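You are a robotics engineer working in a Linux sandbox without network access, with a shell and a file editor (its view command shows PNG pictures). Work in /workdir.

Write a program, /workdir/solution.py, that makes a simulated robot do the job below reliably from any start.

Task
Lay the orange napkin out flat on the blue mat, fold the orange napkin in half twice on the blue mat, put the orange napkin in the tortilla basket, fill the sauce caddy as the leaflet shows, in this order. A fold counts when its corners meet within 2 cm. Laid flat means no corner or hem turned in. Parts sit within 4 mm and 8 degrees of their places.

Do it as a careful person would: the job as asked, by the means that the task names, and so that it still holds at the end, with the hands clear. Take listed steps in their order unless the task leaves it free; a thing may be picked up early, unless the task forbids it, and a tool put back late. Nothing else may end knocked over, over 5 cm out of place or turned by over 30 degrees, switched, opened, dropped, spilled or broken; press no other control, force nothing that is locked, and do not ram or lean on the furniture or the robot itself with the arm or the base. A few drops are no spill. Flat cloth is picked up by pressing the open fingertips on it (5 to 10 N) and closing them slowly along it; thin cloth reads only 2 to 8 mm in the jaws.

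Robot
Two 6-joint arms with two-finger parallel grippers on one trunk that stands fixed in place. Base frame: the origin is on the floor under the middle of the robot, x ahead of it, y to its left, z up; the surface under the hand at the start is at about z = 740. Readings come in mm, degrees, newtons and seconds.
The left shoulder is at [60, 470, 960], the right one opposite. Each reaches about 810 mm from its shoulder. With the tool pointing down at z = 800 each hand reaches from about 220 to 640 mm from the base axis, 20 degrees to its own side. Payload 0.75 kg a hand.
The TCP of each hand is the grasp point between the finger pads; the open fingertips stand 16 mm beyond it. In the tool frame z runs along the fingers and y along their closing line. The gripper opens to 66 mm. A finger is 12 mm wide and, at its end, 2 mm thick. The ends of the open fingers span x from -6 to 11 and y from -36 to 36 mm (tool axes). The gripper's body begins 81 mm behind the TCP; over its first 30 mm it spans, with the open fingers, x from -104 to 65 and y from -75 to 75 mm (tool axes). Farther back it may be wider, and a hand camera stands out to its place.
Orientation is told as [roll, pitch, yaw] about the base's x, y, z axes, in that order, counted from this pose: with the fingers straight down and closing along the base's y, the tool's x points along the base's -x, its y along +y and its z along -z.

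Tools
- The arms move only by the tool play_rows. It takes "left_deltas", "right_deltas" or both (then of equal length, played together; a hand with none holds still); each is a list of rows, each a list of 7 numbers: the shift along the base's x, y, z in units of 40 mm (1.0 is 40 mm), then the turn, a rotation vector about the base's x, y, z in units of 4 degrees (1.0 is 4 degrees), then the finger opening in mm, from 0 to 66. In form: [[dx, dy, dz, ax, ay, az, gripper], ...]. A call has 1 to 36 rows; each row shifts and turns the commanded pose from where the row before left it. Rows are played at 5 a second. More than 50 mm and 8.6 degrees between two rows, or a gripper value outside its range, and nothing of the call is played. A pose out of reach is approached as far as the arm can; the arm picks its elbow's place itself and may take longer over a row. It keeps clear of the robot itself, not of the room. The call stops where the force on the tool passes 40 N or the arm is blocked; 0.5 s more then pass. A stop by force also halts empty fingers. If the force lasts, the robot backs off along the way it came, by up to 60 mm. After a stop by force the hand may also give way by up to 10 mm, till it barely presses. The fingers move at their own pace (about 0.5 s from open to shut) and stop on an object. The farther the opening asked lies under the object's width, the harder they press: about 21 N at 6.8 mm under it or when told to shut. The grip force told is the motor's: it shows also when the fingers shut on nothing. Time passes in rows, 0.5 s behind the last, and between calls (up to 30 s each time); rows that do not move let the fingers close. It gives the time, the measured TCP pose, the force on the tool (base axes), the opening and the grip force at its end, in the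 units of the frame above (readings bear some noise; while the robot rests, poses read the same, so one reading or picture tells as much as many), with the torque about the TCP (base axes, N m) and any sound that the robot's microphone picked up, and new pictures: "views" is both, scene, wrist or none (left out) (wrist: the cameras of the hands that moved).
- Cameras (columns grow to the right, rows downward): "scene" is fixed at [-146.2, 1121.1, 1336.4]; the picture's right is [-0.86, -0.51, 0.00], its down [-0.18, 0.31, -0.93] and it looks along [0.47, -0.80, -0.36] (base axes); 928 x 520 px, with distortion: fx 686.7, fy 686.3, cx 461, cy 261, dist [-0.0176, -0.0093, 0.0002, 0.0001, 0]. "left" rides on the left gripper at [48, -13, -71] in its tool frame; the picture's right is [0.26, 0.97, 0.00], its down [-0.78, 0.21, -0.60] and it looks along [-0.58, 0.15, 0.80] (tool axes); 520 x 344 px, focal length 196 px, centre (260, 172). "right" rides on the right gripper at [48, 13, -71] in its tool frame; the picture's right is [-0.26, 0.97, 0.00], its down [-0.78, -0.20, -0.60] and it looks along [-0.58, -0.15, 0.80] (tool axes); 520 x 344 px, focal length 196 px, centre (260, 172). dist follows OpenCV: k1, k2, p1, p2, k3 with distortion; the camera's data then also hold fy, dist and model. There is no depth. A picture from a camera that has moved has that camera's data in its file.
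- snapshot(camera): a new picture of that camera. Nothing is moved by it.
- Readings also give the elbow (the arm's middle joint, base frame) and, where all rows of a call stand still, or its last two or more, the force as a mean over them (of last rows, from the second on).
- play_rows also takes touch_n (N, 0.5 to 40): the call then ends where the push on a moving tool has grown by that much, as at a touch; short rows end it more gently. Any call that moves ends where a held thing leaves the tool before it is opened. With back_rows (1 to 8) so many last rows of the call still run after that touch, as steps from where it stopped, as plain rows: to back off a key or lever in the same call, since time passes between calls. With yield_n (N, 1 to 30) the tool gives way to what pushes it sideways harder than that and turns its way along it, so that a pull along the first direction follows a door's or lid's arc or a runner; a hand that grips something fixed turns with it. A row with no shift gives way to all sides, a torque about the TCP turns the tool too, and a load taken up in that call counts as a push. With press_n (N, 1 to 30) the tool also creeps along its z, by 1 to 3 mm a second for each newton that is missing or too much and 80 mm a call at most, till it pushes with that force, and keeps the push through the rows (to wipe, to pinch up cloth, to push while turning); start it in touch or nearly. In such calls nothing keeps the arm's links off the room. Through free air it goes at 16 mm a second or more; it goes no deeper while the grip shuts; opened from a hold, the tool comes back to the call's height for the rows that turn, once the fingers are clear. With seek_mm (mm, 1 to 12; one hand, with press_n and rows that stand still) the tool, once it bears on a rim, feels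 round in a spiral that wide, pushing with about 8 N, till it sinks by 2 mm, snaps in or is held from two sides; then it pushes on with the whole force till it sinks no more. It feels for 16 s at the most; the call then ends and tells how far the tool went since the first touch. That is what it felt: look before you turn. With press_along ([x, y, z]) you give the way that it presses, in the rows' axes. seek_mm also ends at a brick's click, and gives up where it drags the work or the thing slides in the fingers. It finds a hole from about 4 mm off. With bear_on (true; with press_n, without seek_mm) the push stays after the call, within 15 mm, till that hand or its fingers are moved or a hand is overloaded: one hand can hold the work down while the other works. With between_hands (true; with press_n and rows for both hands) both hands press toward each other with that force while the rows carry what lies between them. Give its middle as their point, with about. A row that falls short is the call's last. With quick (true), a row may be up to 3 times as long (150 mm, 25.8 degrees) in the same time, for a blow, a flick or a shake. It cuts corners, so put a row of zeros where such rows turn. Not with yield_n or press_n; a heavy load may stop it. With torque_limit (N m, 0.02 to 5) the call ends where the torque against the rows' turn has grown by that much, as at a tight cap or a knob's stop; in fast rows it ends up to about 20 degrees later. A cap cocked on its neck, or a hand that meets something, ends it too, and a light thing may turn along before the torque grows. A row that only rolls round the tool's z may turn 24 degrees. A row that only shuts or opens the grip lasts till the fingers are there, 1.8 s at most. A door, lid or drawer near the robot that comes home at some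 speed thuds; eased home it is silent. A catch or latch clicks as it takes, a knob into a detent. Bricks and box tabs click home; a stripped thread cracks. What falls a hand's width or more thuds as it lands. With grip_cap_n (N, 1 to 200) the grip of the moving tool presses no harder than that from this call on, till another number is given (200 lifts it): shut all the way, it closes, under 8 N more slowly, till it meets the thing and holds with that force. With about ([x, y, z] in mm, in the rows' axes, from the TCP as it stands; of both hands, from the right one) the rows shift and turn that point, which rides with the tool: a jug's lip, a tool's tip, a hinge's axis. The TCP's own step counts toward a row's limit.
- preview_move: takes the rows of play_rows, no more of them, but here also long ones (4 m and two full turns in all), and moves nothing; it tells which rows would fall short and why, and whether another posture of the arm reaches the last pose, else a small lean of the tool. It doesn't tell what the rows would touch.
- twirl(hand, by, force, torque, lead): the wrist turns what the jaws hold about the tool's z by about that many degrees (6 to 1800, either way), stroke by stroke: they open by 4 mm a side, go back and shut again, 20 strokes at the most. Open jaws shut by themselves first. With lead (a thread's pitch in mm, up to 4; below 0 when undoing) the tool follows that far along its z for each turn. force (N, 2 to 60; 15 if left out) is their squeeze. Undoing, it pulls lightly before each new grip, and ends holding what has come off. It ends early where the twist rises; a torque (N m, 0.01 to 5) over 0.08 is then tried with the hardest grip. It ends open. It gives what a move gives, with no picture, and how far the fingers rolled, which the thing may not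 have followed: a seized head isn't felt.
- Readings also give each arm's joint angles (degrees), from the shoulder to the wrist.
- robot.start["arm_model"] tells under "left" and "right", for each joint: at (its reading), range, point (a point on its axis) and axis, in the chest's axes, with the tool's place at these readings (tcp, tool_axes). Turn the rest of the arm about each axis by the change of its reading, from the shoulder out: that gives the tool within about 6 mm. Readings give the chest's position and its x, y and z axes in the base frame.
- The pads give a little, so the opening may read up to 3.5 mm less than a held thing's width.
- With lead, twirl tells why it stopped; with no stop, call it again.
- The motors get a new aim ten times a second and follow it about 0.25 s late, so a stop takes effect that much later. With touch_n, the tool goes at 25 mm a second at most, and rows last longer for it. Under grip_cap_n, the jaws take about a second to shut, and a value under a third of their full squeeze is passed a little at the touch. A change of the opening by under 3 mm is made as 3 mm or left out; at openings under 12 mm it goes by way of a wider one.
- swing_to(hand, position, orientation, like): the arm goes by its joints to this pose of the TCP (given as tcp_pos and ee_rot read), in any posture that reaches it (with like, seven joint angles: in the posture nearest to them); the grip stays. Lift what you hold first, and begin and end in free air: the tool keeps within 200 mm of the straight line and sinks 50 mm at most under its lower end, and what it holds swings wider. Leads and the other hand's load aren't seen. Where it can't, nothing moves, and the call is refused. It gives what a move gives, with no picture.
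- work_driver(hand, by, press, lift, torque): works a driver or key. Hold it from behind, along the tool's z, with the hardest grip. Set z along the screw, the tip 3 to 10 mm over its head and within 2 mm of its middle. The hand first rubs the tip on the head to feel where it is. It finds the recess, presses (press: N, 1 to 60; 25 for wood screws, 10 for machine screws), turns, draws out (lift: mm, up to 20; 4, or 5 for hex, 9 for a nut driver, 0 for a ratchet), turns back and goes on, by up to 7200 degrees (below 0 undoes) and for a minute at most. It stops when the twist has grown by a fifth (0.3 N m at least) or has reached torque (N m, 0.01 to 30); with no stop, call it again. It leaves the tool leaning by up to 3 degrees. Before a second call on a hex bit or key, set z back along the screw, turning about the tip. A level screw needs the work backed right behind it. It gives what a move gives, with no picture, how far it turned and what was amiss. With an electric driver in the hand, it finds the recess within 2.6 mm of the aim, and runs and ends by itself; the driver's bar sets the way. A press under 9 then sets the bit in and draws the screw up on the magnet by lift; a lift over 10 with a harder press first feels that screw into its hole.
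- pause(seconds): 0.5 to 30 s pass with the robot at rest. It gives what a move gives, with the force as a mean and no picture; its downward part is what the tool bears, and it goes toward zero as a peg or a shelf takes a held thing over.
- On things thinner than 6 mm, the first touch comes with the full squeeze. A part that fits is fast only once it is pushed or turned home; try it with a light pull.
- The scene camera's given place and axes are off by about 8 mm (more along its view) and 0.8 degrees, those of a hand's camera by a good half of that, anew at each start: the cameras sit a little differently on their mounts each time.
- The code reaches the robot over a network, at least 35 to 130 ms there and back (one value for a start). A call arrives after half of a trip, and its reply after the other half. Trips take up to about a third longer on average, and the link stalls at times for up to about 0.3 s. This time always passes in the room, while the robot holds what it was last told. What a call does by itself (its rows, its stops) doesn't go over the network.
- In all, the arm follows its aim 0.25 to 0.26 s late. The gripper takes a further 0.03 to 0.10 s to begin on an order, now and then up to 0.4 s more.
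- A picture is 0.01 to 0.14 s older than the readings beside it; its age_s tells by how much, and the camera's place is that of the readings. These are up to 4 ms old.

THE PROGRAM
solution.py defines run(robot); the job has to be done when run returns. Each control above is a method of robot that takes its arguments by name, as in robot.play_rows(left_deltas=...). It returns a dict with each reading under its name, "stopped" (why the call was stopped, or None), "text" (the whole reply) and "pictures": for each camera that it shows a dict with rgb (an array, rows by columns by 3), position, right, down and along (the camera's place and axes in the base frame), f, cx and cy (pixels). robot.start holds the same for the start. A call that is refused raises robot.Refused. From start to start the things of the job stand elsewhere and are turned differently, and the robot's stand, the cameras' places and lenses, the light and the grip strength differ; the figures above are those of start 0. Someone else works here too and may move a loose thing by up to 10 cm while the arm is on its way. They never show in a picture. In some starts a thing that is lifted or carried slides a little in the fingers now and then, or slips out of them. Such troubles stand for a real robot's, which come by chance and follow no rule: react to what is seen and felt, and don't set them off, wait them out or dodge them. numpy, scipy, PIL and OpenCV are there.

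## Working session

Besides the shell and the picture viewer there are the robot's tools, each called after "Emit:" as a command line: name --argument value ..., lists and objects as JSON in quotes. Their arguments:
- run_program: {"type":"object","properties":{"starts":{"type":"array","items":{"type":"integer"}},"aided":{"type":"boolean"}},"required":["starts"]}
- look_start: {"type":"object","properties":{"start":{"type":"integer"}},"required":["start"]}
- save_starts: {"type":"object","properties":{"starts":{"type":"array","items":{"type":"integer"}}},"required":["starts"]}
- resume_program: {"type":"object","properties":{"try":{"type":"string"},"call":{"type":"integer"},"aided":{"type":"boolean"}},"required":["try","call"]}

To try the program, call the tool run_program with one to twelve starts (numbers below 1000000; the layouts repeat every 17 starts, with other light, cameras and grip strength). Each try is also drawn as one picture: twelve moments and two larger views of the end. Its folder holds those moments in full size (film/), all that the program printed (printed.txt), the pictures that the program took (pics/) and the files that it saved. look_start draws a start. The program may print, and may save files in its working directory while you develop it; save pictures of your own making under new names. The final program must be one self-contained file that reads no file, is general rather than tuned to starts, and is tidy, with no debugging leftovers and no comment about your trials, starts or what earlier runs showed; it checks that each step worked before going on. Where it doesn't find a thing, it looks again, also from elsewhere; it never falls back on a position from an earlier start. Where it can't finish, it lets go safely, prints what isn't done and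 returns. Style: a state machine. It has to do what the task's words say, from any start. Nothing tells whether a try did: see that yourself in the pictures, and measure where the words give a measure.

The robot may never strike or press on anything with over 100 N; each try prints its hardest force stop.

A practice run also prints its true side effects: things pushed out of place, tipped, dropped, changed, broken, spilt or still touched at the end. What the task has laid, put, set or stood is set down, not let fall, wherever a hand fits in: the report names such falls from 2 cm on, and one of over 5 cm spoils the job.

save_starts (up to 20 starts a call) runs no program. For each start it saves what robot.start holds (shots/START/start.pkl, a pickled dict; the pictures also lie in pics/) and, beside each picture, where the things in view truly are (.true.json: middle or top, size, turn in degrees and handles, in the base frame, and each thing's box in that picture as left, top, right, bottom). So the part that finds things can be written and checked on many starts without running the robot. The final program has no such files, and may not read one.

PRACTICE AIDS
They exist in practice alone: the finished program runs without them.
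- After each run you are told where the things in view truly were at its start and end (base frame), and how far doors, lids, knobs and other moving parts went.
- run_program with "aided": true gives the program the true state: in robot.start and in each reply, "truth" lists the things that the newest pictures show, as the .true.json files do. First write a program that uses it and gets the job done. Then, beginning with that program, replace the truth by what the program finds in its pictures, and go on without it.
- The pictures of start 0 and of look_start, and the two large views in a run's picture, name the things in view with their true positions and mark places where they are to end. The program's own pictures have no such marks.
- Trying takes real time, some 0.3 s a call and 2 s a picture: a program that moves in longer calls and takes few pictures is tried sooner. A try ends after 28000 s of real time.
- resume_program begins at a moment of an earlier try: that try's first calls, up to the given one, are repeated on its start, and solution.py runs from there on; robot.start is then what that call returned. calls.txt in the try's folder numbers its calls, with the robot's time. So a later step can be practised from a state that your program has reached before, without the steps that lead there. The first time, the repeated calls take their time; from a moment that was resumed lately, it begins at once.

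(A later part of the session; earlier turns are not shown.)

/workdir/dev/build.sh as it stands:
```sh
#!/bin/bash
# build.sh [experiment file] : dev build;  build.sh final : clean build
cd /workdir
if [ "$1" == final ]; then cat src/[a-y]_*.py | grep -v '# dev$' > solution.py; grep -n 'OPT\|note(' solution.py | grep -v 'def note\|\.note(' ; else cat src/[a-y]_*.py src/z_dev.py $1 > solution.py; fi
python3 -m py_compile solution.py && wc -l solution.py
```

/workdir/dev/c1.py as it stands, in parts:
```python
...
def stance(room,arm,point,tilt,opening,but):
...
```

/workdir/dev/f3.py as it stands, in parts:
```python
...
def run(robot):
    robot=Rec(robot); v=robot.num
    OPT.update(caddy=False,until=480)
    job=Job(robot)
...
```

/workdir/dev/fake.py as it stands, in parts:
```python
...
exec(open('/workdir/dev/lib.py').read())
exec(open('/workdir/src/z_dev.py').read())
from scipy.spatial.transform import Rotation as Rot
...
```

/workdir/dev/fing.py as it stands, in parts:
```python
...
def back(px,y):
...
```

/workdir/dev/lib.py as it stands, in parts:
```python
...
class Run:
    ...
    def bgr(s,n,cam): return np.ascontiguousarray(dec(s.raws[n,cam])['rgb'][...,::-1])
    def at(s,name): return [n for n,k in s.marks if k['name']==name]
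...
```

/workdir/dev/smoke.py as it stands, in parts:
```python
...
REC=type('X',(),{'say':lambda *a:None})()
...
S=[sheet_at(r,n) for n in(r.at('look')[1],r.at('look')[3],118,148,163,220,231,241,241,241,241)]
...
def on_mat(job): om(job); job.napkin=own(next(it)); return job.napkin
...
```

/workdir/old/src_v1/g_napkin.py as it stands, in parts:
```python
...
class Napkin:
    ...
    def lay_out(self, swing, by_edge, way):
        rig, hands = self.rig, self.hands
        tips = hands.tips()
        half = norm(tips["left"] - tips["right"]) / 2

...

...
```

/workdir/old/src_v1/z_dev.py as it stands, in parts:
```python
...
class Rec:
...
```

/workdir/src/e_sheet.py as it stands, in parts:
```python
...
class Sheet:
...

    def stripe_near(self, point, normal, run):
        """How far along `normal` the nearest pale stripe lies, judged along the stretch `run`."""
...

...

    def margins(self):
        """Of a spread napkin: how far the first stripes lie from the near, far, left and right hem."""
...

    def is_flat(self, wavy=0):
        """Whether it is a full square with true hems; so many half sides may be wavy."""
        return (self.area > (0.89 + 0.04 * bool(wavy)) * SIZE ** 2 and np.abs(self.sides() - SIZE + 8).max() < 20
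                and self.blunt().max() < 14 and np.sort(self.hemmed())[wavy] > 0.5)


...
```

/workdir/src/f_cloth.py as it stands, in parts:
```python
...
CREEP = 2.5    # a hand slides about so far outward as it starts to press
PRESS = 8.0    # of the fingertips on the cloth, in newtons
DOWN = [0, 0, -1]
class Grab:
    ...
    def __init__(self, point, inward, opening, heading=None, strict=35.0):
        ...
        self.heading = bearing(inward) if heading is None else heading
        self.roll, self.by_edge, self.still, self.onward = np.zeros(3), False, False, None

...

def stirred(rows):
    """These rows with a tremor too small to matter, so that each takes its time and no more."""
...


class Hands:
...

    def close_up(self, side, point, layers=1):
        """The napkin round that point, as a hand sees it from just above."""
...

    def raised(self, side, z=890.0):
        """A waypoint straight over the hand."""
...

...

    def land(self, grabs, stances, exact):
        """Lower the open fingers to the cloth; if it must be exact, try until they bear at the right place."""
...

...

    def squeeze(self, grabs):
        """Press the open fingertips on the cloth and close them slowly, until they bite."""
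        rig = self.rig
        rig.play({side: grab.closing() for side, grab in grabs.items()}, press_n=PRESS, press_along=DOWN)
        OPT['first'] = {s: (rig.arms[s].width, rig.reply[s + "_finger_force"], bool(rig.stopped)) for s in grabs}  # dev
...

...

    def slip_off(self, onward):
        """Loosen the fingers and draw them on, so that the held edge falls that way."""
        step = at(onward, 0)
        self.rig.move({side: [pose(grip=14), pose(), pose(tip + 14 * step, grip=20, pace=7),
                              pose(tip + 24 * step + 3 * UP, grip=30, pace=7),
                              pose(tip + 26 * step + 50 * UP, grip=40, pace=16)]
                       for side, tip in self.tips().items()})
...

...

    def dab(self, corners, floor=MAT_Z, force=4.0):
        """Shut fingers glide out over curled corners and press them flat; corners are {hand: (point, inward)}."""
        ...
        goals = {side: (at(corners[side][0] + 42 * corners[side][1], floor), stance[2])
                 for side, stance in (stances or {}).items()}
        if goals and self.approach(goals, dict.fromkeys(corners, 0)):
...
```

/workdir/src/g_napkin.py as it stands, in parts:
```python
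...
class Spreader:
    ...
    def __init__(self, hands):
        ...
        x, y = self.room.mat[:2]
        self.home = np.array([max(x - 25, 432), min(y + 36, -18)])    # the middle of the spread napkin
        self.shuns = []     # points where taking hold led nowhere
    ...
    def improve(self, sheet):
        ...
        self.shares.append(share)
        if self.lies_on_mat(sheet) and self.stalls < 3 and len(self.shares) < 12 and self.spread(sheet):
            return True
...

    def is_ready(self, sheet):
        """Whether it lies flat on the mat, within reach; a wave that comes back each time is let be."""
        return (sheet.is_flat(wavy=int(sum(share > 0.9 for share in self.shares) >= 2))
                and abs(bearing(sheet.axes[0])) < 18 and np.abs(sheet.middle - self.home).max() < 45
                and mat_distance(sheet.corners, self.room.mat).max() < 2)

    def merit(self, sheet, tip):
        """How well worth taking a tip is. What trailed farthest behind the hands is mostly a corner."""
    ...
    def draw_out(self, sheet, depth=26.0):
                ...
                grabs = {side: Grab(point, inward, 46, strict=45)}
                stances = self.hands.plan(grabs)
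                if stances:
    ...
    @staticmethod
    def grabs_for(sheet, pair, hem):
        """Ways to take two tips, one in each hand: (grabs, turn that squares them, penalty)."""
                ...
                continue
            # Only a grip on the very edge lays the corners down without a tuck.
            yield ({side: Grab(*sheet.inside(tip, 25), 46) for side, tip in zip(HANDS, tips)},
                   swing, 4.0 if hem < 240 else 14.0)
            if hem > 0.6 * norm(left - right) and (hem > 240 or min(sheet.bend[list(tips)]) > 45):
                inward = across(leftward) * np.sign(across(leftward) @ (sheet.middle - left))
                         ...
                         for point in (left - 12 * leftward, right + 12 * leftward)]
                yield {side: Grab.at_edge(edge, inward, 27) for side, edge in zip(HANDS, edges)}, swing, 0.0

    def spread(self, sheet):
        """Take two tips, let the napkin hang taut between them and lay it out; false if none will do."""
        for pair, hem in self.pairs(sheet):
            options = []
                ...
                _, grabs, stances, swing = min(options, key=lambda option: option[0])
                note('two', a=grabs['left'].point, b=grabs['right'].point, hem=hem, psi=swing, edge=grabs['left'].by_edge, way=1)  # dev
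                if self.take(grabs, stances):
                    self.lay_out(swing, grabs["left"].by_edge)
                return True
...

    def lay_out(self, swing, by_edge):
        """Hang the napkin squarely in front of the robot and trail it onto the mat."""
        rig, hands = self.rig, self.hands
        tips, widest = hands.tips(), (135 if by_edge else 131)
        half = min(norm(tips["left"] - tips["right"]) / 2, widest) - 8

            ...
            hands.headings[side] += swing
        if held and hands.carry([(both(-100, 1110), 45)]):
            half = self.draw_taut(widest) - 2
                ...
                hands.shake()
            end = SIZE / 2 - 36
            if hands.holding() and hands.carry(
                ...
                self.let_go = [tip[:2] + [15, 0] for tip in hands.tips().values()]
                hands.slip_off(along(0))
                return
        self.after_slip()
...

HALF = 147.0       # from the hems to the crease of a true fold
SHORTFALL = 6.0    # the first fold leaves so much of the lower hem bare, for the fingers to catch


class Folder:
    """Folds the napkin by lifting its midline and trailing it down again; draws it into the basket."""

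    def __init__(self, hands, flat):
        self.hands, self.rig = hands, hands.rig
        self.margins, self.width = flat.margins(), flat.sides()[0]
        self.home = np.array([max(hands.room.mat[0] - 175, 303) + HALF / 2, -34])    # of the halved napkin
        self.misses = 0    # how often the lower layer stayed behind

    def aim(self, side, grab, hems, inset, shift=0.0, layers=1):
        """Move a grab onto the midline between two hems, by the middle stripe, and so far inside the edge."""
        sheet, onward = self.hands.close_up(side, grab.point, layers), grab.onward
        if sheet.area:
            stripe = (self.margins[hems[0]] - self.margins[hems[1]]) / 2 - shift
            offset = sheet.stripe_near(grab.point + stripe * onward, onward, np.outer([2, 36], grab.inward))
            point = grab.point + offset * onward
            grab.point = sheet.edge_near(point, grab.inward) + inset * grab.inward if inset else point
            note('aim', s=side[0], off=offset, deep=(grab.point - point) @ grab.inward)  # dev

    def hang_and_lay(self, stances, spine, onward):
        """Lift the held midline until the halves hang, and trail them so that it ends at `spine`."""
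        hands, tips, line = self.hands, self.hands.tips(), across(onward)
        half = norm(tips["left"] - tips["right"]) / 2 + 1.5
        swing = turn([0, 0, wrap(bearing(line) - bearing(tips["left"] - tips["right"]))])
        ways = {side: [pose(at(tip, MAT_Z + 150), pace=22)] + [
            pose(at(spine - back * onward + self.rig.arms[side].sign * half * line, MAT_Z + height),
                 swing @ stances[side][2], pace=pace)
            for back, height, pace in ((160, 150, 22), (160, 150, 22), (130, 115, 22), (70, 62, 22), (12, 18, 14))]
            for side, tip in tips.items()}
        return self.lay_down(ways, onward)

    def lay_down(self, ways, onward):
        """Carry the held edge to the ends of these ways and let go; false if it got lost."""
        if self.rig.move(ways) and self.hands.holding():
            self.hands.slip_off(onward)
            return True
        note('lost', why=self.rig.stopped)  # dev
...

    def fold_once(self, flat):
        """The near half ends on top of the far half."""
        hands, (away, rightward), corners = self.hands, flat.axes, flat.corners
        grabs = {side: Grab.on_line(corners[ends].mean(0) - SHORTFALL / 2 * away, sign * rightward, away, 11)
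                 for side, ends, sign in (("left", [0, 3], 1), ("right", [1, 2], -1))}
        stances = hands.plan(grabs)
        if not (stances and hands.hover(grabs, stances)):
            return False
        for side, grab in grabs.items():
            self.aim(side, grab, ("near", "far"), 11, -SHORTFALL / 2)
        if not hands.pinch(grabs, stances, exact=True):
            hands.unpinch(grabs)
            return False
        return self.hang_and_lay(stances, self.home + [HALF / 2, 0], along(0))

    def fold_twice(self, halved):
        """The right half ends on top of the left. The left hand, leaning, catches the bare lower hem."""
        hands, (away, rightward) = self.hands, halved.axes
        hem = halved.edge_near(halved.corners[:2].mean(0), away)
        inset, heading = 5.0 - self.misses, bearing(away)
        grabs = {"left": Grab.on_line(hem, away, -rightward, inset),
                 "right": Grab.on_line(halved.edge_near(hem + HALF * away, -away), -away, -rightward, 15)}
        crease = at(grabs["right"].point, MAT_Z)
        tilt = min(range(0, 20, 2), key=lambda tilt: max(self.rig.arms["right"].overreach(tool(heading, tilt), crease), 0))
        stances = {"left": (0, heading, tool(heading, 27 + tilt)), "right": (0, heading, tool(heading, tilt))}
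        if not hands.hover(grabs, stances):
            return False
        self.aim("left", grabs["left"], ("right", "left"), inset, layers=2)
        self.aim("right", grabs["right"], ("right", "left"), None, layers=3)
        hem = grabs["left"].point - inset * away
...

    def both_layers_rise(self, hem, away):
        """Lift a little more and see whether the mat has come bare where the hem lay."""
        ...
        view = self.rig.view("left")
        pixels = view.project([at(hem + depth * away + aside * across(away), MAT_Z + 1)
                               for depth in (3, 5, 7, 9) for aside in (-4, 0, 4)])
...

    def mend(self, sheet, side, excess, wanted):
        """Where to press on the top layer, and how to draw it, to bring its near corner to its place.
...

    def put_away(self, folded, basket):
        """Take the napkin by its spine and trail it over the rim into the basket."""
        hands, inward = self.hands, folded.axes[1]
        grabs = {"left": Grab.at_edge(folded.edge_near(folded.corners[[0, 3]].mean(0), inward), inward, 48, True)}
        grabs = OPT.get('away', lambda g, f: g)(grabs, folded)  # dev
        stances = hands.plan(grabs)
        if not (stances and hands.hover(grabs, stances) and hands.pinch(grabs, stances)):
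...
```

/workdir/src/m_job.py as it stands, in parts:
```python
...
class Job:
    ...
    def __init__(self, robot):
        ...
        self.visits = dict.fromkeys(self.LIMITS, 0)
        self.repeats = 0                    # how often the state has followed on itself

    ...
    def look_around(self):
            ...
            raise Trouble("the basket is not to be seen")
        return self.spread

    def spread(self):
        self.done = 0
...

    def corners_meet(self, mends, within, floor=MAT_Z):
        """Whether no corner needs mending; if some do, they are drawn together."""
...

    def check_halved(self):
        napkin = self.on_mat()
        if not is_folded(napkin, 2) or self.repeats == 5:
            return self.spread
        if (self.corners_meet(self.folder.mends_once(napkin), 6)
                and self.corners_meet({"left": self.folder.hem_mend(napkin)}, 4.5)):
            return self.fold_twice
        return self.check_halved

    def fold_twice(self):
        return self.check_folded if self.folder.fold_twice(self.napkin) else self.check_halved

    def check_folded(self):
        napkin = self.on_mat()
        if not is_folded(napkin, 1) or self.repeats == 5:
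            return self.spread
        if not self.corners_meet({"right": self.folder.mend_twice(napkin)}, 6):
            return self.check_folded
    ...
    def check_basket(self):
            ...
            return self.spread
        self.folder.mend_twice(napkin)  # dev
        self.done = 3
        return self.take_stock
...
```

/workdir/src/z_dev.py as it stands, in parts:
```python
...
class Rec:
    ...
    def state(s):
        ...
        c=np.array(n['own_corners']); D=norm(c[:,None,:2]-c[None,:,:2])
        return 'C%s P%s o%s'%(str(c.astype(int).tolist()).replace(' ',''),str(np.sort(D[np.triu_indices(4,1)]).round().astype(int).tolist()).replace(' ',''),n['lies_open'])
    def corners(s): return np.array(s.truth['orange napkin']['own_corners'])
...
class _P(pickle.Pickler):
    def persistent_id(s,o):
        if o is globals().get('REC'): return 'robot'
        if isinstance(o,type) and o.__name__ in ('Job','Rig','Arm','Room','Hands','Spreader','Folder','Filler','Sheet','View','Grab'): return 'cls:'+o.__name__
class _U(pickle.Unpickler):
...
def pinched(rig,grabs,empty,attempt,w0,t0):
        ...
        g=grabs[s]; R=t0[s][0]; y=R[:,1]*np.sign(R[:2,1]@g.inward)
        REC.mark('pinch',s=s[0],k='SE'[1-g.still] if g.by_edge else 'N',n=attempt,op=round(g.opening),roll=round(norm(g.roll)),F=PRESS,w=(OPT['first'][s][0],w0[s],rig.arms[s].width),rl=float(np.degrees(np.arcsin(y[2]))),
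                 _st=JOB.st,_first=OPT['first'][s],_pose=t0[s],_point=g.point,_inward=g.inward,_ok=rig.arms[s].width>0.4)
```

View /workdir/tmp/a.png

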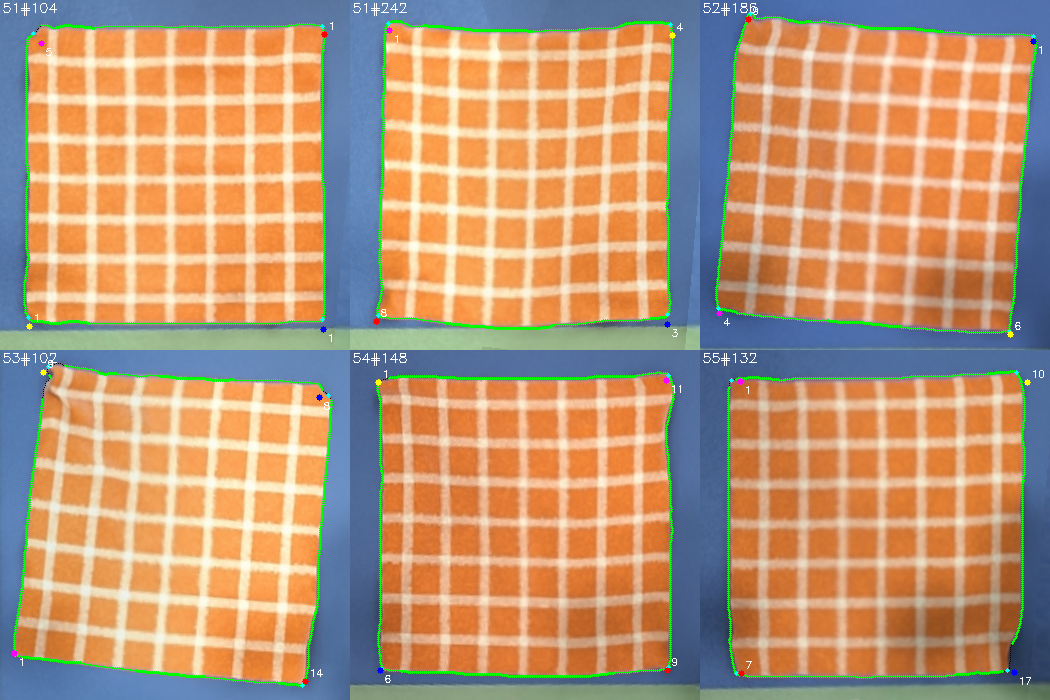

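```bash
cd /workdir; mkdir -p old37; cp src/*.py old37/; python3 - <<'E'
import re
def sub(f,a,b,c=1):
    s=open(f).read(); assert a in s,(f,a[:50]); open(f,'w').write(s.replace(a,b,c))
def cut(f,a,b,new):
    s=open(f).read(); i=s.index(a); j=s.index(b,i); open(f,'w').write(s[:i]+new+s[j:])
f='src/e_sheet.py'
cut(f,'    def stripe_near(self','    def margins(self)','')
sub(f,'''    def is_flat(self, wavy=0):
        """Whether it is a full square with true hems; so many half sides may be wavy."""
        return (self.area > (0.89 + 0.04 * bool(wavy)) * SIZE ** 2 and np.abs(self.sides() - SIZE + 8).max() < 20
                and self.blunt().max() < 14 and np.sort(self.hemmed())[wavy] > 0.5)
''','''    def is_flat(self, slack):
        """Whether it is a full square with true hems and sharp corners, give or take so many mm."""
        return (self.area > 0.91 * SIZE ** 2 and np.abs(self.sides() - SIZE + 6).max() < 11 + slack
                and self.blunt().max() < 6.5 + slack and np.sort(self.hemmed())[int(slack >= 3)] > 0.5)


class CloseUp:
    """Cloth at a given height, as one hand sees it from near by."""

    STEPS = np.arange(-PITCH / 2, PITCH / 2, 0.5)

    def __init__(self, view, z):
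        self.view, self.z = view, z

    def scan(self, point, way, run):
        """Warmth, paleness and visibility on short lines along `way`, side by side over the stretch `run`."""
        points = point + self.STEPS[:, None, None] * way + np.linspace(*run, 16)
        pixels = self.view.project(np.insert(points, 2, self.z, axis=-1))
        red, green, blue = (sample(self.view.rgb[..., c].astype(np.float32), pixels) + 3 for c in range(3))
        return (red - blue) / (red + blue), green / red, self.view.sees(pixels)

    def edge_near(self, point, inward, half=8.0):
        """Where the line that runs inward through this point meets the cloth; the point if that is not seen."""
        warmth, _, seen = self.scan(point, inward, np.outer([-half, half], across(inward)))
        if not seen.any() or np.ptp(warmth[seen]) < 0.35:
            return point
        cloth = (seen & (warmth > np.percentile(warmth[seen], 3) + 0.2)).sum(1) > 0.5 * seen.sum(1)
        return point + self.STEPS[np.convolve(cloth, np.ones(6))[5:].argmax()] * inward

    def stripe_near(self, point, way, run):
        """How far along `way` the nearest pale stripe lies, judged over the stretch `run`."""
        warmth, pale, seen = self.scan(point, way, run)
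        seen &= warmth > -0.08
        if seen.sum() < 200:
            return 0.0
        dark, light = np.percentile(pale[seen], [30, 90])
        paleness = (np.clip(pale - dark, 0, light - dark) * seen).sum(1) / (seen.sum(1) + 1)
        return self.STEPS[gaussian_filter1d(paleness, 6, mode="wrap").argmax()]

    def bare_strip(self, point, inward, margin, half=22.0):
        """How much of the lower layers the top one leaves bare near a point of the edge, by its first stripe."""
        edge = self.edge_near(point, inward, half)
        return 11 + self.stripe_near(edge + (margin + 11) * inward, inward, np.outer([-half, half], across(inward)))
''')
f='src/f_cloth.py'
sub(f,'PRESS = 8.0','PRESS = 7.0')
cut(f,'        self.roll, self.by_edge, self.still, self.onward','def stirred(','''        self.roll, self.still = np.zeros(3), False

    def vary(self):
        """Change the grab after it has missed."""
        self.point, self.opening = self.point + 3 * self.inward, min(self.opening + 6, OPEN)

    def closing(self):
        """Rows that come to bear and then close the fingers, in an unbroken motion."""
        shares = np.r_[[1] * 6, np.linspace(1, 0, 7), 0, 0]
        shifts = -np.diff(shares, prepend=1)[:, None] * at(self.inward, 0) * self.opening / 80
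        return stirred(np.c_[shifts * self.still, np.zeros_like(shifts), self.opening * shares])


class EdgeGrab(Grab):
    """One finger, rolled lower, bears beside the cloth and pushes its edge up against the other.

    That one starts `reach` inside the edge; with `still`, it stays there.
    """

    def __init__(self, edge, inward, reach, still=False):
        opening = reach + 11
        super().__init__(edge + (reach - opening / 2) * inward, inward, opening, bearing(inward) + 90, 8.0)
        self.roll, self.still = 5 * at(-across(inward), 0), still

    def vary(self):
        self.opening, self.still = min(self.opening + 7, OPEN), not self.still


class LineGrab(Grab):
    """The fingers close on a line that runs inward from the edge; `stripe` leads from it to a pale stripe."""

    def __init__(self, edge, inward, inset, stripe, at_hem=True):
        super().__init__(edge + inset * inward, inward, 43, strict=6.0)
        self.inset, self.stripe, self.at_hem = inset, stripe, at_hem

    def aim(self, cloth):
        """Put the point right by a close view of the cloth."""
        inward, beside = self.inward, across(self.inward)
        p0 = self.point  # dev
        self.point = self.point + beside * cloth.stripe_near(self.point + self.stripe, beside, np.outer([4, 36], inward))
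        if self.at_hem:
            self.point = cloth.edge_near(self.point - self.inset * inward, inward) + self.inset * inward
        note('aim', s='%.0f' % bearing(inward), off=(self.point - p0) @ beside, deep=(self.point - p0) @ inward, z=cloth.z, _p=self.point, _in=inward, _inset=self.inset, _stripe=self.stripe)  # dev

    def vary(self):
        self.point, self.inset = self.point + 2 * self.inward, self.inset + 2


''')
cut(f,'    def close_up(self','    def raised(','''    def close_up(self, side, z=None):
        """What a hand sees of cloth at that height, or else at that of its own fingertips."""
        axes, tip = self.rig.arms[side].pose()
        return CloseUp(self.rig.view(side), z or tip[2] - 5.2 * abs(axes[2, 0]))

''')
cut(f,'    def land(self','    def squeeze(','''    def land(self, grabs, stances):
        """Lower the open fingers to the cloth; for a line, try until they are seen to bear on it."""
        rig, aims = self.rig, {side: self.landing(side, grab) for side, grab in grabs.items()}
        for tries_left in (3, 2, 1, 0):
            rig.move({side: pose(aim + 5 * UP, stances[side][2], pace=7) for side, aim in aims.items()})
            if not (tries_left and all(isinstance(grab, LineGrab) for grab in grabs.values())):
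                return
            rig.play({side: stirred([[0] * 6 + [grabs[side].opening]] * 5) for side in aims},
                     press_n=PRESS - 2, press_along=DOWN)
            for side in list(aims):
                grab = grabs[side]
                grab.aim(self.close_up(side))
                miss = grab.point - rig.tip(side)[:2]
                note('landed', s=side[0], miss=np.array([miss @ across(grab.inward), miss @ grab.inward]))  # dev
                aims[side] += at(0.75 * miss, 0)
                if abs(miss @ across(grab.inward)) < 2.2 and abs(miss @ grab.inward) < 0.3 * grab.inset:
                    del aims[side]
            if not aims:
                return
            rig.move({side: [pose(rig.tip(side) + 9 * UP, pace=9), pose(aim + 16 * UP, pace=9)]
                      for side, aim in aims.items()})

    def pinch(self, grabs, stances):
        """From just above, pinch the cloth and lift it a little; a hand that gets none tries again."""
        rig, empty = self.rig, dict(grabs)
        for attempt in range(3):
            if attempt:
                for grab in empty.values():
                    grab.vary()
                rig.move({side: [pose(self.landing(side, grab) + 20 * UP, stances[side][2], grab.opening), pose()]
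                          for side, grab in empty.items()})
            self.land(empty, stances)
            self.squeeze(empty)
            w0 = {s: rig.arms[s].width for s in empty}; t0 = {s: rig.arms[s].pose() for s in empty}  # dev
            if isinstance([*empty.values()][0], LineGrab): [rig.picture(s) for s in empty]; note('tuck', _points={s: (g.point, g.inward) for s, g in empty.items()})  # dev
            rig.move({side: [pose(rig.tip(side) + 14 * UP, pace=7), pose()] for side in empty})
            pinched(rig, grabs, empty, attempt, w0, t0)  # dev
            empty = {side: grab for side, grab in empty.items() if not self.grips(side)}
            if not empty:
                break
        self.headings = {side: stances[side][1] for side in grabs}
        return not empty

''')
s=open(f).read(); i=s.index('    def dab(self')
s=s[:i]+'''    def poise(self, spots, heading, floor):
        """Bring shut fingers just over these spots; gives each hand's (tip, axes) there, or None."""
        stances = self.plan({side: Grab(spot, along(heading), 0, strict=20) for side, spot in spots.items()})
        goals = {side: (at(spots[side], floor), stance[2]) for side, stance in (stances or {}).items()}
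        if goals and self.approach(goals, dict.fromkeys(spots, 0)):
            self.rig.move(dict.fromkeys(spots, pose()))
            return goals
        return None

    def nudge(self, goals, shifts):
        """From their poise, the fingers press lightly on the top layer, draw it along and come back."""
        rig = self.rig
        rig.move({side: pose(tip + 6 * UP, axes, pace=7) for side, (tip, axes) in goals.items()})
        rig.play(dict.fromkeys(goals, stirred(np.zeros((5, 7)))), press_n=2.5, press_along=DOWN)
        ends = {side: rig.tip(side)[:2] + shift for side, shift in shifts.items()}
        for _ in range(4):
            rests = {side: end - rig.tip(side)[:2] for side, end in ends.items()}
            if max(map(norm, rests.values())) < 1.5:
                break
            rig.play({side: [[*rest / 160, 0, 0, 0, 0, 0]] * 4 for side, rest in rests.items()},
                     press_n=2.5, press_along=DOWN)
        rig.move({side: [pose(rig.tip(side) + 22 * UP, pace=11), pose(tip + 20 * UP, axes, pace=12)]
                  for side, (tip, axes) in goals.items()}, rest=1)
        note('nudged', **{s[0]: np.round(shifts[s]).tolist() for s in shifts})  # dev

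    def dab(self, side, goal, corner):
        """From their poise, the fingers glide out over a corner that may curl up and press it flat."""
        rig, (tip, axes) = self.rig, goal
        end = at(corner + 10 * unit(tip[:2] - corner), tip[2])
        rig.move({side: [pose(tip + 9 * UP, axes, pace=8), pose(end + 8 * UP, pace=8)]})
        rig.play({side: stirred(np.zeros((5, 7)))}, press_n=4, press_along=DOWN)
        rig.move({side: pose(rig.tip(side) + 45 * UP, pace=15)})
'''
open(f,'w').write(s)
sub(f,'''    def slip_off(self, onward):
        """Loosen the fingers and draw them on, so that the held edge falls that way."""
        step = at(onward, 0)
        self.rig.move({side: [pose(grip=14), pose(), pose(tip + 14 * step, grip=20, pace=7),
                              pose(tip + 24 * step + 3 * UP, grip=30, pace=7),
                              pose(tip + 26 * step + 50 * UP, grip=40, pace=16)]''','''    def slip_off(self, onward, dip=0.0):
        """Loosen the fingers and draw them on, so much lower, so that the held edge falls that way."""
        step = at(onward, 0)
        self.rig.move({side: [pose(grip=14), pose(tip - dip * UP, pace=7), pose(tip + 14 * step - dip * UP, pace=7),
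                              pose(tip + 26 * step - dip * UP, grip=20, pace=7),
                              pose(tip + 28 * step + 50 * UP, grip=40, pace=16)]''')
f='src/g_napkin.py'
sub(f,"np.array([max(x - 25, 432), min(y + 36, -18)])","np.array([max(x - 30, 415), min(y + 36, -18)])")
sub(f,"end = SIZE / 2 - 36","end = SIZE / 2 - 10")
sub(f,"hands.carry([(both(-100, 1110), 45)])","hands.carry([(both(-85, 1110), 45)])")
sub(f,"hands.slip_off(along(0))\n                return","hands.slip_off(along(0), OPT['dip'])\n                return")
sub(f,'''        if self.lies_on_mat(sheet) and self.stalls < 3 and len(self.shares) < 12 and self.spread(sheet):''','''        stuck = self.stalls >= 3 or len(self.shares) >= 14 or is_folded(sheet, 1) or is_folded(sheet, 2)
        if self.lies_on_mat(sheet) and not stuck and self.spread(sheet):''')
cut(f,'    def is_ready(','    def merit(','''    def is_ready(self, sheet):
        """Whether it lies flat on the mat, within reach; a small flaw that keeps coming back is let be."""
        return (sheet.is_flat(slack=min(sum(share > 0.9 for share in self.shares), 6))
                and abs(bearing(sheet.axes[0])) < 18 and np.abs(sheet.middle - self.home).max() < 45
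                and mat_distance(sheet.corners, self.room.mat).max() < 5)

''')
sub(f,'''            # Only a grip on the very edge lays the corners down without a tuck.
            yield ({side: Grab(*sheet.inside(tip, 25), 46) for side, tip in zip(HANDS, tips)},
                   swing, 4.0 if hem < 240 else 14.0)
''','''            if not by_edge:
                yield {side: Grab(*sheet.inside(tip, 25), 46) for side, tip in zip(HANDS, tips)}, swing, 4.0
''')
sub(f,"def grabs_for(sheet, pair, hem):","def grabs_for(sheet, pair, hem, by_edge):")
sub(f,"Grab.at_edge(edge, inward, 27)","EdgeGrab(edge, inward, 27)")
cut(f,'        for pair, hem in self.pairs(sheet):','                stances = self.hands.plan(grabs)','''        # Only a grip on the very edge leaves no lasting tuck, so it comes first once the corners lie free.
        for by_edge, (pair, hem) in itertools.product((sheet.area > 0.6 * SIZE ** 2, False), self.pairs(sheet)):
            options = []
            for grabs, swing, penalty in self.grabs_for(sheet, pair, hem, by_edge and hem > 200 or by_edge):
''')
sub(f,"by_edge and hem > 200 or by_edge","by_edge")
sub(f,"edge=grabs['left'].by_edge","edge=isinstance(grabs['left'], EdgeGrab)")
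sub(f,'self.lay_out(swing, grabs["left"].by_edge)','self.lay_out(swing, 135 if isinstance(grabs["left"], EdgeGrab) else 131)')
sub(f,"def lay_out(self, swing, by_edge):","def lay_out(self, swing, widest):")
sub(f,"        tips, widest = hands.tips(), (135 if by_edge else 131)\n","        tips = hands.tips()\n")
cut(f,'HALF = 147.0','    def lay_down(','''HALF = 147.0    # from the hems to the crease of a true fold
STRIP = 6.0     # so much of the lower hem is left bare after the first fold, for the fingers to catch


class Folder:
    """Folds the napkin by lifting its midline and trailing it down again; draws it into the basket."""

    def __init__(self, hands, flat):
        self.hands, self.rig, self.margins = hands, hands.rig, flat.margins()
        self.home = np.array([max(hands.room.mat[0] - 172, 313) + HALF / 2, -34])    # of the halved napkin
        self.misses = 0    # how often the lower layer stayed behind

    def middle_stripe(self, first, second):
        """How far the middle stripe lies from the midline between two hems, towards the second."""
        return (self.margins[first] - self.margins[second]) / 2

    def take_line(self, grabs, stances, layers):
        """Pinch both ends of a line; true if both hands hold."""
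        if not (stances and self.hands.hover(grabs, stances)):
            return False
        for side, grab in grabs.items():
            grab.aim(self.hands.close_up(side, MAT_Z + 2 * layers))
        return self.hands.pinch(grabs, stances)

    def hang_and_lay(self, stances, spine, onward, run):
        """Lift the held midline until the halves hang, and trail them over `run` so that it ends at `spine`.

        The hems touch down sliding, so that no corner turns under.
        """
        hands, tips, line = self.hands, self.hands.tips(), across(onward)
        half = norm(tips["left"] - tips["right"]) / 2 + 1.5
        swing = turn([0, 0, wrap(bearing(line) - bearing(tips["left"] - tips["right"]))])
        path = (run, 150, 22), (run, 146, 22), (run - 62, 116, 16), (0.35 * run, 62, 22), (12, 18, 14)
        ways = {side: [pose(at(tip, MAT_Z + 150), pace=22)] + [
            pose(at(spine - back * onward + self.rig.arms[side].sign * half * line, MAT_Z + height),
                 swing @ stances[side][2], pace=pace) for back, height, pace in path]
            for side, tip in tips.items()}
        return self.lay_down(ways, onward)

''')
cut(f,'    def fold_once(self','    def both_layers_rise(','''    def fold_once(self, flat):
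        """The near half ends on top of the far half."""
        (away, rightward), corners = flat.axes, flat.corners
        shift = OPT['shift']  # dev
        stripe = (self.middle_stripe("near", "far") + shift) * away
        grabs = {side: LineGrab(corners[ends].mean(0) - shift * away, sign * rightward, 11, stripe)
                 for side, ends, sign in (("left", [0, 3], 1), ("right", [1, 2], -1))}
        stances = self.hands.plan(grabs)
        if not self.take_line(grabs, stances, 1):
            self.hands.unpinch(grabs)
            return False
        return self.hang_and_lay(stances, self.home + [HALF / 2, 0], along(0), 215)

    def fold_twice(self, halved):
        """The right half ends on top of the left. The left hand, leaning, catches the bare lower hem."""
        away, rightward = halved.axes
        hem, heading = halved.edge_near(halved.corners[:2].mean(0), away), bearing(away)
        stripe = self.middle_stripe("left", "right") * rightward
        grabs = {"left": LineGrab(hem, away, OPT['inset'], stripe),
                 "right": LineGrab(halved.edge_near(hem + HALF * away, -away), -away, 15, stripe, at_hem=False)}
        crease, arm = at(grabs["right"].point, MAT_Z), self.rig.arms["right"]
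        tilt = min(range(0, 20, 2), key=lambda tilt: max(arm.overreach(tool(heading, tilt), crease), 0))
        stances = {"left": (0, heading, tool(heading, 27 + tilt)), "right": (0, heading, tool(heading, tilt))}
        if not (self.take_line(grabs, stances, 2) and self.both_layers_rise(grabs["left"])):
            self.hands.unpinch(grabs)
            return False
        return self.hang_and_lay(stances, self.home + [-4, 56], along(90), 182)

''')
sub(f,'def both_layers_rise(self, hem, away):','def both_layers_rise(self, grab):')
sub(f,'''at(hem + depth * away + aside * across(away), MAT_Z + 1)''','''at(grab.point + (depth - grab.inset) * grab.inward + aside * across(grab.inward), MAT_Z + 1)''')
cut(f,'    def mend(self, sheet','    def put_away(','''    def mend_once(self, halved):
        """Draw the top layer until an even strip of the lower hem lies bare; true once it does."""
        hands, (away, rightward) = self.hands, halved.axes
        hems = {aside: halved.edge_near(halved.corners[:2].mean(0) - aside * rightward, away)
                for aside in (92, 20, -20, -92)}
        goals = hands.poise({"left": hems[92] + 48 * away, "right": hems[-92] + 48 * away}, bearing(away), MAT_Z + 4)
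        for attempt in range(6 if goals else 0):
            views = [hands.close_up(side, MAT_Z + 2.5) for side in HANDS]
            strips = np.array([views[aside < 0].bare_strip(hem, away, self.margins["near"])
                               for aside, hem in hems.items()])
            note('strips', mm=strips, _hems=hems, _away=away, P=REC.state())  # dev
            # Where nothing lies bare, the top layer overhangs by an unknown length.
            ends = np.where(strips[[0, 3]] > 2, strips[[0, 3]], -4)
            middle = strips[1:3].mean()
            shifts = STRIP - 1 - ends
            shifts += np.clip(STRIP + 1.5 * self.misses - middle - shifts.mean(), 0, 5)
            if np.abs(shifts).max() < 3 + attempt / 2 and middle > STRIP - 2:
                return True
            aside = 0.55 * (shifts[1] - shifts[0]) * rightward
            hands.nudge(goals, {side: shift * away + aside for side, shift in zip(HANDS, shifts)})
        return False

    def mend_twice(self, folded, slack):
        """If the top corner lies on the lower ones, press them flat and give true; else draw it towards them."""
        hands, corner, (near, right, _, left) = self.hands, folded.corners[1], folded.sides()
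        away, leftward = inwards = folded.axes * [[1], [-1]]
        goals = hands.poise({"right": corner + 42 * inwards.sum(0)}, bearing(inwards.sum(0)), MAT_Z + 7)
        if not goals:
            return False
        view = hands.close_up("right", MAT_Z + 6)
        strips = np.array([view.bare_strip(corner + 45 * leftward, away, self.margins["near"]),
                           view.bare_strip(corner + 45 * away, leftward, self.margins["right"])])
        # Where the upper half overhangs, the outline is longer or wider for it.
        overhangs = np.array([right - left - 4, 2 * (near - HALF - 2)]) * (strips < [STRIP + 4, 3])
        misses = np.where(overhangs > 0, -overhangs, strips - [STRIP, 0])
        note('quarter', strips=strips, sides=folded.sides(), miss=misses, P=REC.state(), _corner=corner, _in=inwards)  # dev
        if norm(misses * [1.5, 1]) > 13 + slack:
            hands.nudge(goals, {"right": -misses @ inwards})
            return False
        if OPT['dab']:  # dev
            hands.dab("right", goals["right"], corner + strips @ inwards)
        return True

''')
sub(f,'Grab.at_edge(folded.edge_near','EdgeGrab(folded.edge_near')
sub(f,"        grabs = OPT.get('away', lambda g, f: g)(grabs, folded)  # dev\n","")
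f='src/f_cloth.py'
sub(f,'''        rig = self.rig
        rig.move({side: pose(at(grab.point, MAT_Z + 6), pace=8) for side, grab in grabs.items()})''','''        rig, grabs = self.rig, {side: grabs[side] for side in self.headings}
        if not grabs:
            return
        rig.move({side: pose(at(grab.point, MAT_Z + 6), pace=8) for side, grab in grabs.items()})''')
f='src/m_job.py'
cut(f,'    def corners_meet(','    def put_away(','''    def check_halved(self):
        if not is_folded(self.on_mat(), 2) or self.repeats == 2 or self.folder.misses > 3:
            return self.spread
        return self.fold_twice if self.folder.mend_once(self.napkin) else self.check_halved

    def fold_twice(self):
        return self.check_folded if self.folder.fold_twice(self.napkin) else self.check_halved

    def check_folded(self):
        if not is_folded(self.on_mat(), 1) or self.repeats == 5:
            return self.spread
        if not self.folder.mend_twice(self.napkin, slack=self.repeats):
            return self.check_folded
        self.done = 2
        return self.put_away

''')
sub(f,"        self.folder.mend_twice(napkin)  # dev\n","")
sub(f," or self.repeats == 5:\n            return self.spread\n        self.done = 3",":\n            return self.spread\n        self.done = 3")
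sub(f,"(stances" if False else "self.repeats = 0  ","self.repeats = 0  ")
f='src/z_dev.py'
sub(f,"k='SE'[1-g.still] if g.by_edge else 'N'","k='SE'[1-g.still] if isinstance(g,EdgeGrab) else 'N'")
sub(f,"'Sheet','View','Grab')","'Sheet','View','Grab','EdgeGrab','LineGrab')")
sub(f,"return 'C%s P%s o%s'%(","return 'C%s P%s D%.0f o%s'%(")
sub(f,".replace(' ',''),n['lies_open'])",".replace(' ',''),norm(c[:,None]-c).max(),n['lies_open'])")
sub(f,"OPT={};","OPT=dict(dip=0,shift=0,inset=6.5,dab=True);")
sub('dev/f3.py',"OPT.update(caddy=False,until=480)","OPT.update(caddy=False,until=560,dip=11*(v%2),shift=9.6*(v//2%2),dab=v//4%2==0,inset=6.5)")
E
grep -n "close_up\|at_edge\|on_line\|top_corner\|by_edge\|SHORTFALL\|gaussian_filter\b" src/*.py | cut -c1-150; cat dev/smoke.py | cut -c1-200; cat dev/fake.py | head -50 | cut -c1-200
```

```text
src/a_core.py:12:from scipy.ndimage import (gaussian_filter, gaussian_filter1d, map_coordinates, maximum_filter,
src/f_cloth.py:103:    def close_up(self, side, z=None):
src/f_cloth.py:157:                grab.aim(self.close_up(side))
src/g_napkin.py:98:    def grabs_for(sheet, pair, hem, by_edge):
src/g_napkin.py:106:            if not by_edge:
src/g_napkin.py:117:        for by_edge, (pair, hem) in itertools.product((sheet.area > 0.6 * SIZE ** 2, False), self.pairs(sheet)):
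src/g_napkin.py:119:            for grabs, swing, penalty in self.grabs_for(sheet, pair, hem, by_edge):
src/g_napkin.py:204:            grab.aim(self.hands.close_up(side, MAT_Z + 2 * layers))
src/g_napkin.py:277:            views = [hands.close_up(side, MAT_Z + 2.5) for side in HANDS]
src/g_napkin.py:299:        view = hands.close_up("right", MAT_Z + 6)
src/h_things.py:153:    return gaussian_filter(top * (1 - below if colour == "metal" else below), 0.8)
"runs the built solution.py on a stand-in robot"
import runpy,os,sys
src=open('/workdir/dev/fake.py').read(); exec(src.replace("Arm.needed_lead=","_x="))
r=Run('026_start22'); G=runpy.run_path('/workdir/solution.py'); g=G['run'].__globals__
os.makedirs('/workdir/tmp/x_start0',exist_ok=True); os.chdir('/workdir/tmp/x_start0')
REC=type('X',(),{'say':lambda *a:None})()
rob=Fake(start_of(5)); rob.least=1.5; g['survey']=lambda rig,lift=0:r.mat; g['Arm'].needed_lead=lambda s,j: np.zeros(6)
S=[sheet_at(r,n) for n in(r.at('look')[1],r.at('look')[3],118,148,163,220,231,241,241,241,241)]
def own(sh):
    o=g['Sheet'].__new__(g['Sheet']); o.__dict__.update(sh.__dict__); return o
om=g['Job'].on_mat; it=iter(S+[S[-1]]*999)
def on_mat(job): om(job); job.napkin=own(next(it)); return job.napkin
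g['Job'].on_mat=on_mat; g['find_basket']=lambda v:np.array([370,330,5.]); g['Job'].LIMITS.update(spread=5,take_stock=2)
g['Spreader'].is_ready=lambda s,sh:sh.is_flat()
G['run'](rob); print('smoke ok',rob.t)
"a kinematic stand-in that only checks that the code runs"
exec(open('/workdir/dev/lib.py').read())
exec(open('/workdir/src/z_dev.py').read())
from scipy.spatial.transform import Rotation as Rot
class Fake:
    class Refused(Exception): pass
    def __init__(s,st):
        s.start=st; s.r={k:v for k,v in st.items() if k!='pictures'}; s.a={h:Arm(h,st) for h in HANDS}; s.t=0; s.pics=st['pictures']; s.least=1.5
    def play_rows(s,**k):
        n=0
        for h in HANDS:
            if h+'_deltas' not in k: continue
            a=s.a[h]; R,p,q=a.read_axes,a.read_tcp,a.joints; rows=k[h+'_deltas']; assert 1<=len(rows)<=36 and n in(0,len(rows)); n=len(rows)
            for row in rows:
                f=3 if k.get('quick') else 1
                assert norm(row[:3])*40<=50*f and norm(row[3:6])*4<=8.6*f and 0<=row[6]<=66,row
                p=p+40*np.array(row[:3]); R=turn(4*np.array(row[3:6]))@R; q=a.solve(R,p,q)
                if norm(a.forward(q)[1]-p)>3 or (q<a.limits[:,0]).any() or (q>a.limits[:,1]).any(): REC.say('   unreachable',h,p,q)
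            J=np.zeros(7); J[Arm.JOINTS]=q
            s.r.update({h+'_tcp_pos':p,h+'_ee_rot':Rot.from_matrix(R@np.diag([-1.,1,-1])).as_euler('xyz',degrees=True),h+'_joint angles':J,h+'_gripper_width':max(row[6],s.least),h+'_finger_force':21})
        s.t+=n*.2+.5; return dict(s.r,t=round(s.t,1),stopped=None,text='',pictures={})
    def snapshot(s,camera): return dict(pictures={camera:dict(s.pics[camera],rgb=s.pics[camera]['rgb'])},text='')
Arm.needed_lead=lambda s,j: np.zeros(6)
def fake(num,mat):
    os.makedirs('/workdir/tmp/x_start0',exist_ok=True); os.chdir('/workdir/tmp/x_start0')
    robot=Rec(Fake(start_of(num%17))); job=Job(robot); job.hands=Hands(job.rig,Room(job.rig.arms,mat)); job.spreader,job.filler=Spreader(job.hands),Filler(job.hands)
    T=truth(num)
    for k,t in T.items():
        if 'bottle' in k or 'shaker' in k: job.hands.room.posts[k]=[[*t['centre'][:2],18,t['foot_top_z'][1]]]
    job.basket=np.array([370,330,5.]); job.hands.room.posts['basket']=basket_posts(job.basket)
    job.hands.room.leaflet=(mat[:2]+[200,-300],along(90))
    globals()['JOB']=job; job.st='x'
    return job
def sheet_at(r,n,**k):
    V=[r.view(*x) for x in r.raws if n-1<=x[0]<=n and x[1] in HANDS]; return Sheet(V,r.mat,r.mat)
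```

```bash
cd /workdir; cat > dev/t62.py <<'E'
exec(open('/workdir/dev/lib.py').read())
I=[]
for d in ['037_start52','037_start54','037_start55','037_start51']:
    r=Run(d); S=[(n,k) for n,k in r.marks if k['name']=='state']
    for (n,k0),(n2,_) in zip(S,S[1:]):
        if k0['to'] not in('fold_once','fold_twice'): continue
        V=[r.view(*x) for x in r.raws if n-1<=x[0]<=n and x[1] in HANDS]; sh=Sheet(V,r.mat,r.mat); away,rw=sh.axes
        if k0['to']=='fold_once': M=sh.margins()
        for side in HANDS:
            m=min(x[0] for x in r.raws if x[1]==side and x[0]>n); v=r.view(m,side); two=k0['to']=='fold_twice'; cl=CloseUp(v,MAT_Z+2+2*two)
            if two:
                hem=sh.edge_near(sh.corners[:2].mean(0),away); st=(M['left']-M['right'])/2*rw
                g=LineGrab(hem,away,6.5,st) if side=='left' else LineGrab(sh.edge_near(hem+HALF*away,-away),-away,15,st,False)
            else: g=LineGrab(sh.corners[[0,3] if side=='left' else [1,2]].mean(0),rw*(1 if side=='left' else -1),11,(M['near']-M['far'])/2*away)
            p0=g.point; note=lambda *a,**k:0; g.aim(cl); print(d[-2:],k0['to'],side,((g.point-p0)@across(g.inward)).round(1),((g.point-p0)@g.inward).round(1),cl.bare_strip(hem,away,M['near'],14) if two and side=='left' else '')
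            if two or d[-2:]=='51':
                im=r.bgr(m,side)
                for p,c in ((g.point,(0,0,255)),(g.point-g.inset*g.inward,(0,255,0)),(g.point+g.stripe+20*g.inward,(255,0,0))): cv2.circle(im,tuple(v.project(at(p,cl.z)).round().astype(int)),2,c,-1)
                I.append(cv2.resize(im[40:230,130:390],None,fx=1.2,fy=1.2))
I+=[I[0]*0]*(-len(I)%4); cv2.imwrite('/workdir/tmp/a.png',np.vstack([np.hstack(I[i:i+4]) for i in range(0,len(I),4)]))
E
python3 dev/t62.py; sed -i 's/sh.is_flat()/sh.is_flat(6)/' dev/smoke.py; dev/build.sh dev/f3.py; python3 dev/smoke.py 2>&1 | tail -5; grep -c unreachable tmp/x_start0/dev.txt; grep "== state\|!! gap" tmp/x_start0/dev.txt | cut -c1-50 | tr '\n' ';' | cut -c1-1200
```

```text
52 fold_once left 4.0 3.5 
52 fold_once right -2.5 2.5 
52 fold_twice left 0.0 -1.0 8.5
52 fold_twice right -1.0 -0.0 
54 fold_once left 1.0 1.5 
54 fold_once right 0.5 -0.5 
54 fold_twice left -3.5 -2.0 11.5
54 fold_twice right 4.5 0.0 
54 fold_twice left -0.0 -2.0 22.5
54 fold_twice right 4.0 -0.0 
55 fold_once left -2.0 -0.0 
55 fold_once right 2.0 -2.0 
55 fold_twice left -1.5 3.5 7.5
55 fold_twice right 2.5 0.0 
51 fold_once left 1.0 4.0 
51 fold_once right -2.0 0.5 
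51 fold_once left -0.0 2.5 
51 fold_once right 0.0 2.0 
2638 solution.py
fold_once 4 107.4 
fold_twice 4 159.8 
Stopped: too many tries at 'spread'. Not done: lay the napkin out flat; fold the napkin in half twice; put the napkin in the basket; fill the sauce caddy.
smoke ok 215.10000000000016
0
== state to=calibrate n=0 t=0 ;== state to=look_around n=0 t=0 ;== state to=spread n=12 t=16.4 ;== state to=spread n=26 t=44.8 ;== state to=spread n=40 t=78.6 ;== state to=spread n=53 t=104.5 ;== state to=fold_once n=56 t=107.4 ;== state to=check_halved n=69 t=126.3 ;== state to=fold_twice n=106 t=159.8 ;   !! gap arms 1 room 24;== state to=check_folded n=125 t=183.7 ;== state to=spread n=129 t=191.7 ;== state to=spread n=140 t=212.6 ;
```

View /workdir/tmp/a.png

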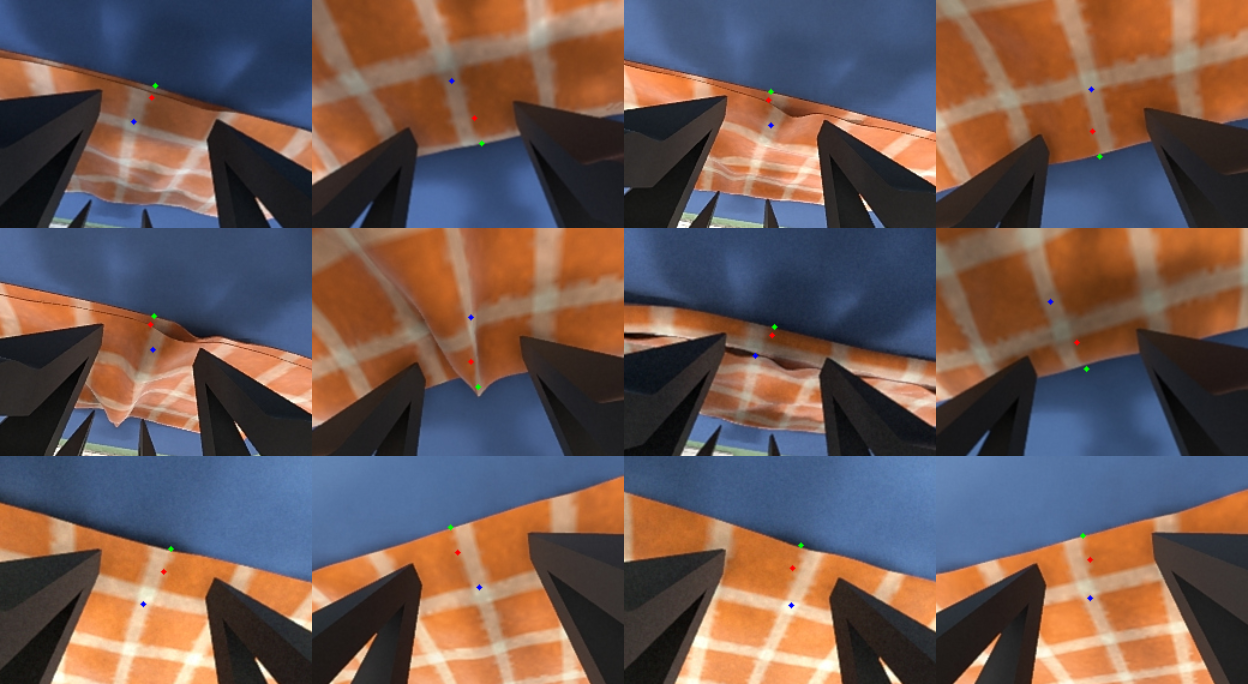

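```bash
cd /workdir; grep -B3 -A3 "gap arms 1 " tmp/x_start0/dev.txt | cut -c1-200; grep -h "gap arms" runs/037_start5[245]/dev.txt | sort | uniq -c | sort -k5 -n | head
```

```text
106 snaps w0 t None {'camera': 'right'}   
== strips mm=[11.0,11.0,11.0,11.0] P= 
== state to=fold_twice n=106 t=159.8 
   !! gap arms 1 room 24
107 play_ w0 t 162.9   l [254  17 776] [  0 -27  -1] F[0 0 0] w43.0 r [396   9 776] [ 0  0 -1] F[ 1  0 -1] w43.0  
108 snaps w0 t None {'camera': 'left'}   
== aim s=-1 off=0.0 deep=0.0 z=746.0 
      1    !! gap arms -1 room 56
      1    !! gap arms 3 room 69
      1    !! gap arms 4 room 51
      1    !! gap arms 13 room 134
      1    !! gap arms 14 room 110
      1    !! gap arms 14 room 59
      1    !! gap arms 15 room 67
```

```bash
cd /workdir; sed -i 's/OPT.update(caddy=False,until=560,/OPT.update(caddy=False,whole=True,until=540,/' dev/f3.py; dev/build.sh dev/f3.py
```

```text
2638 solution.py
```

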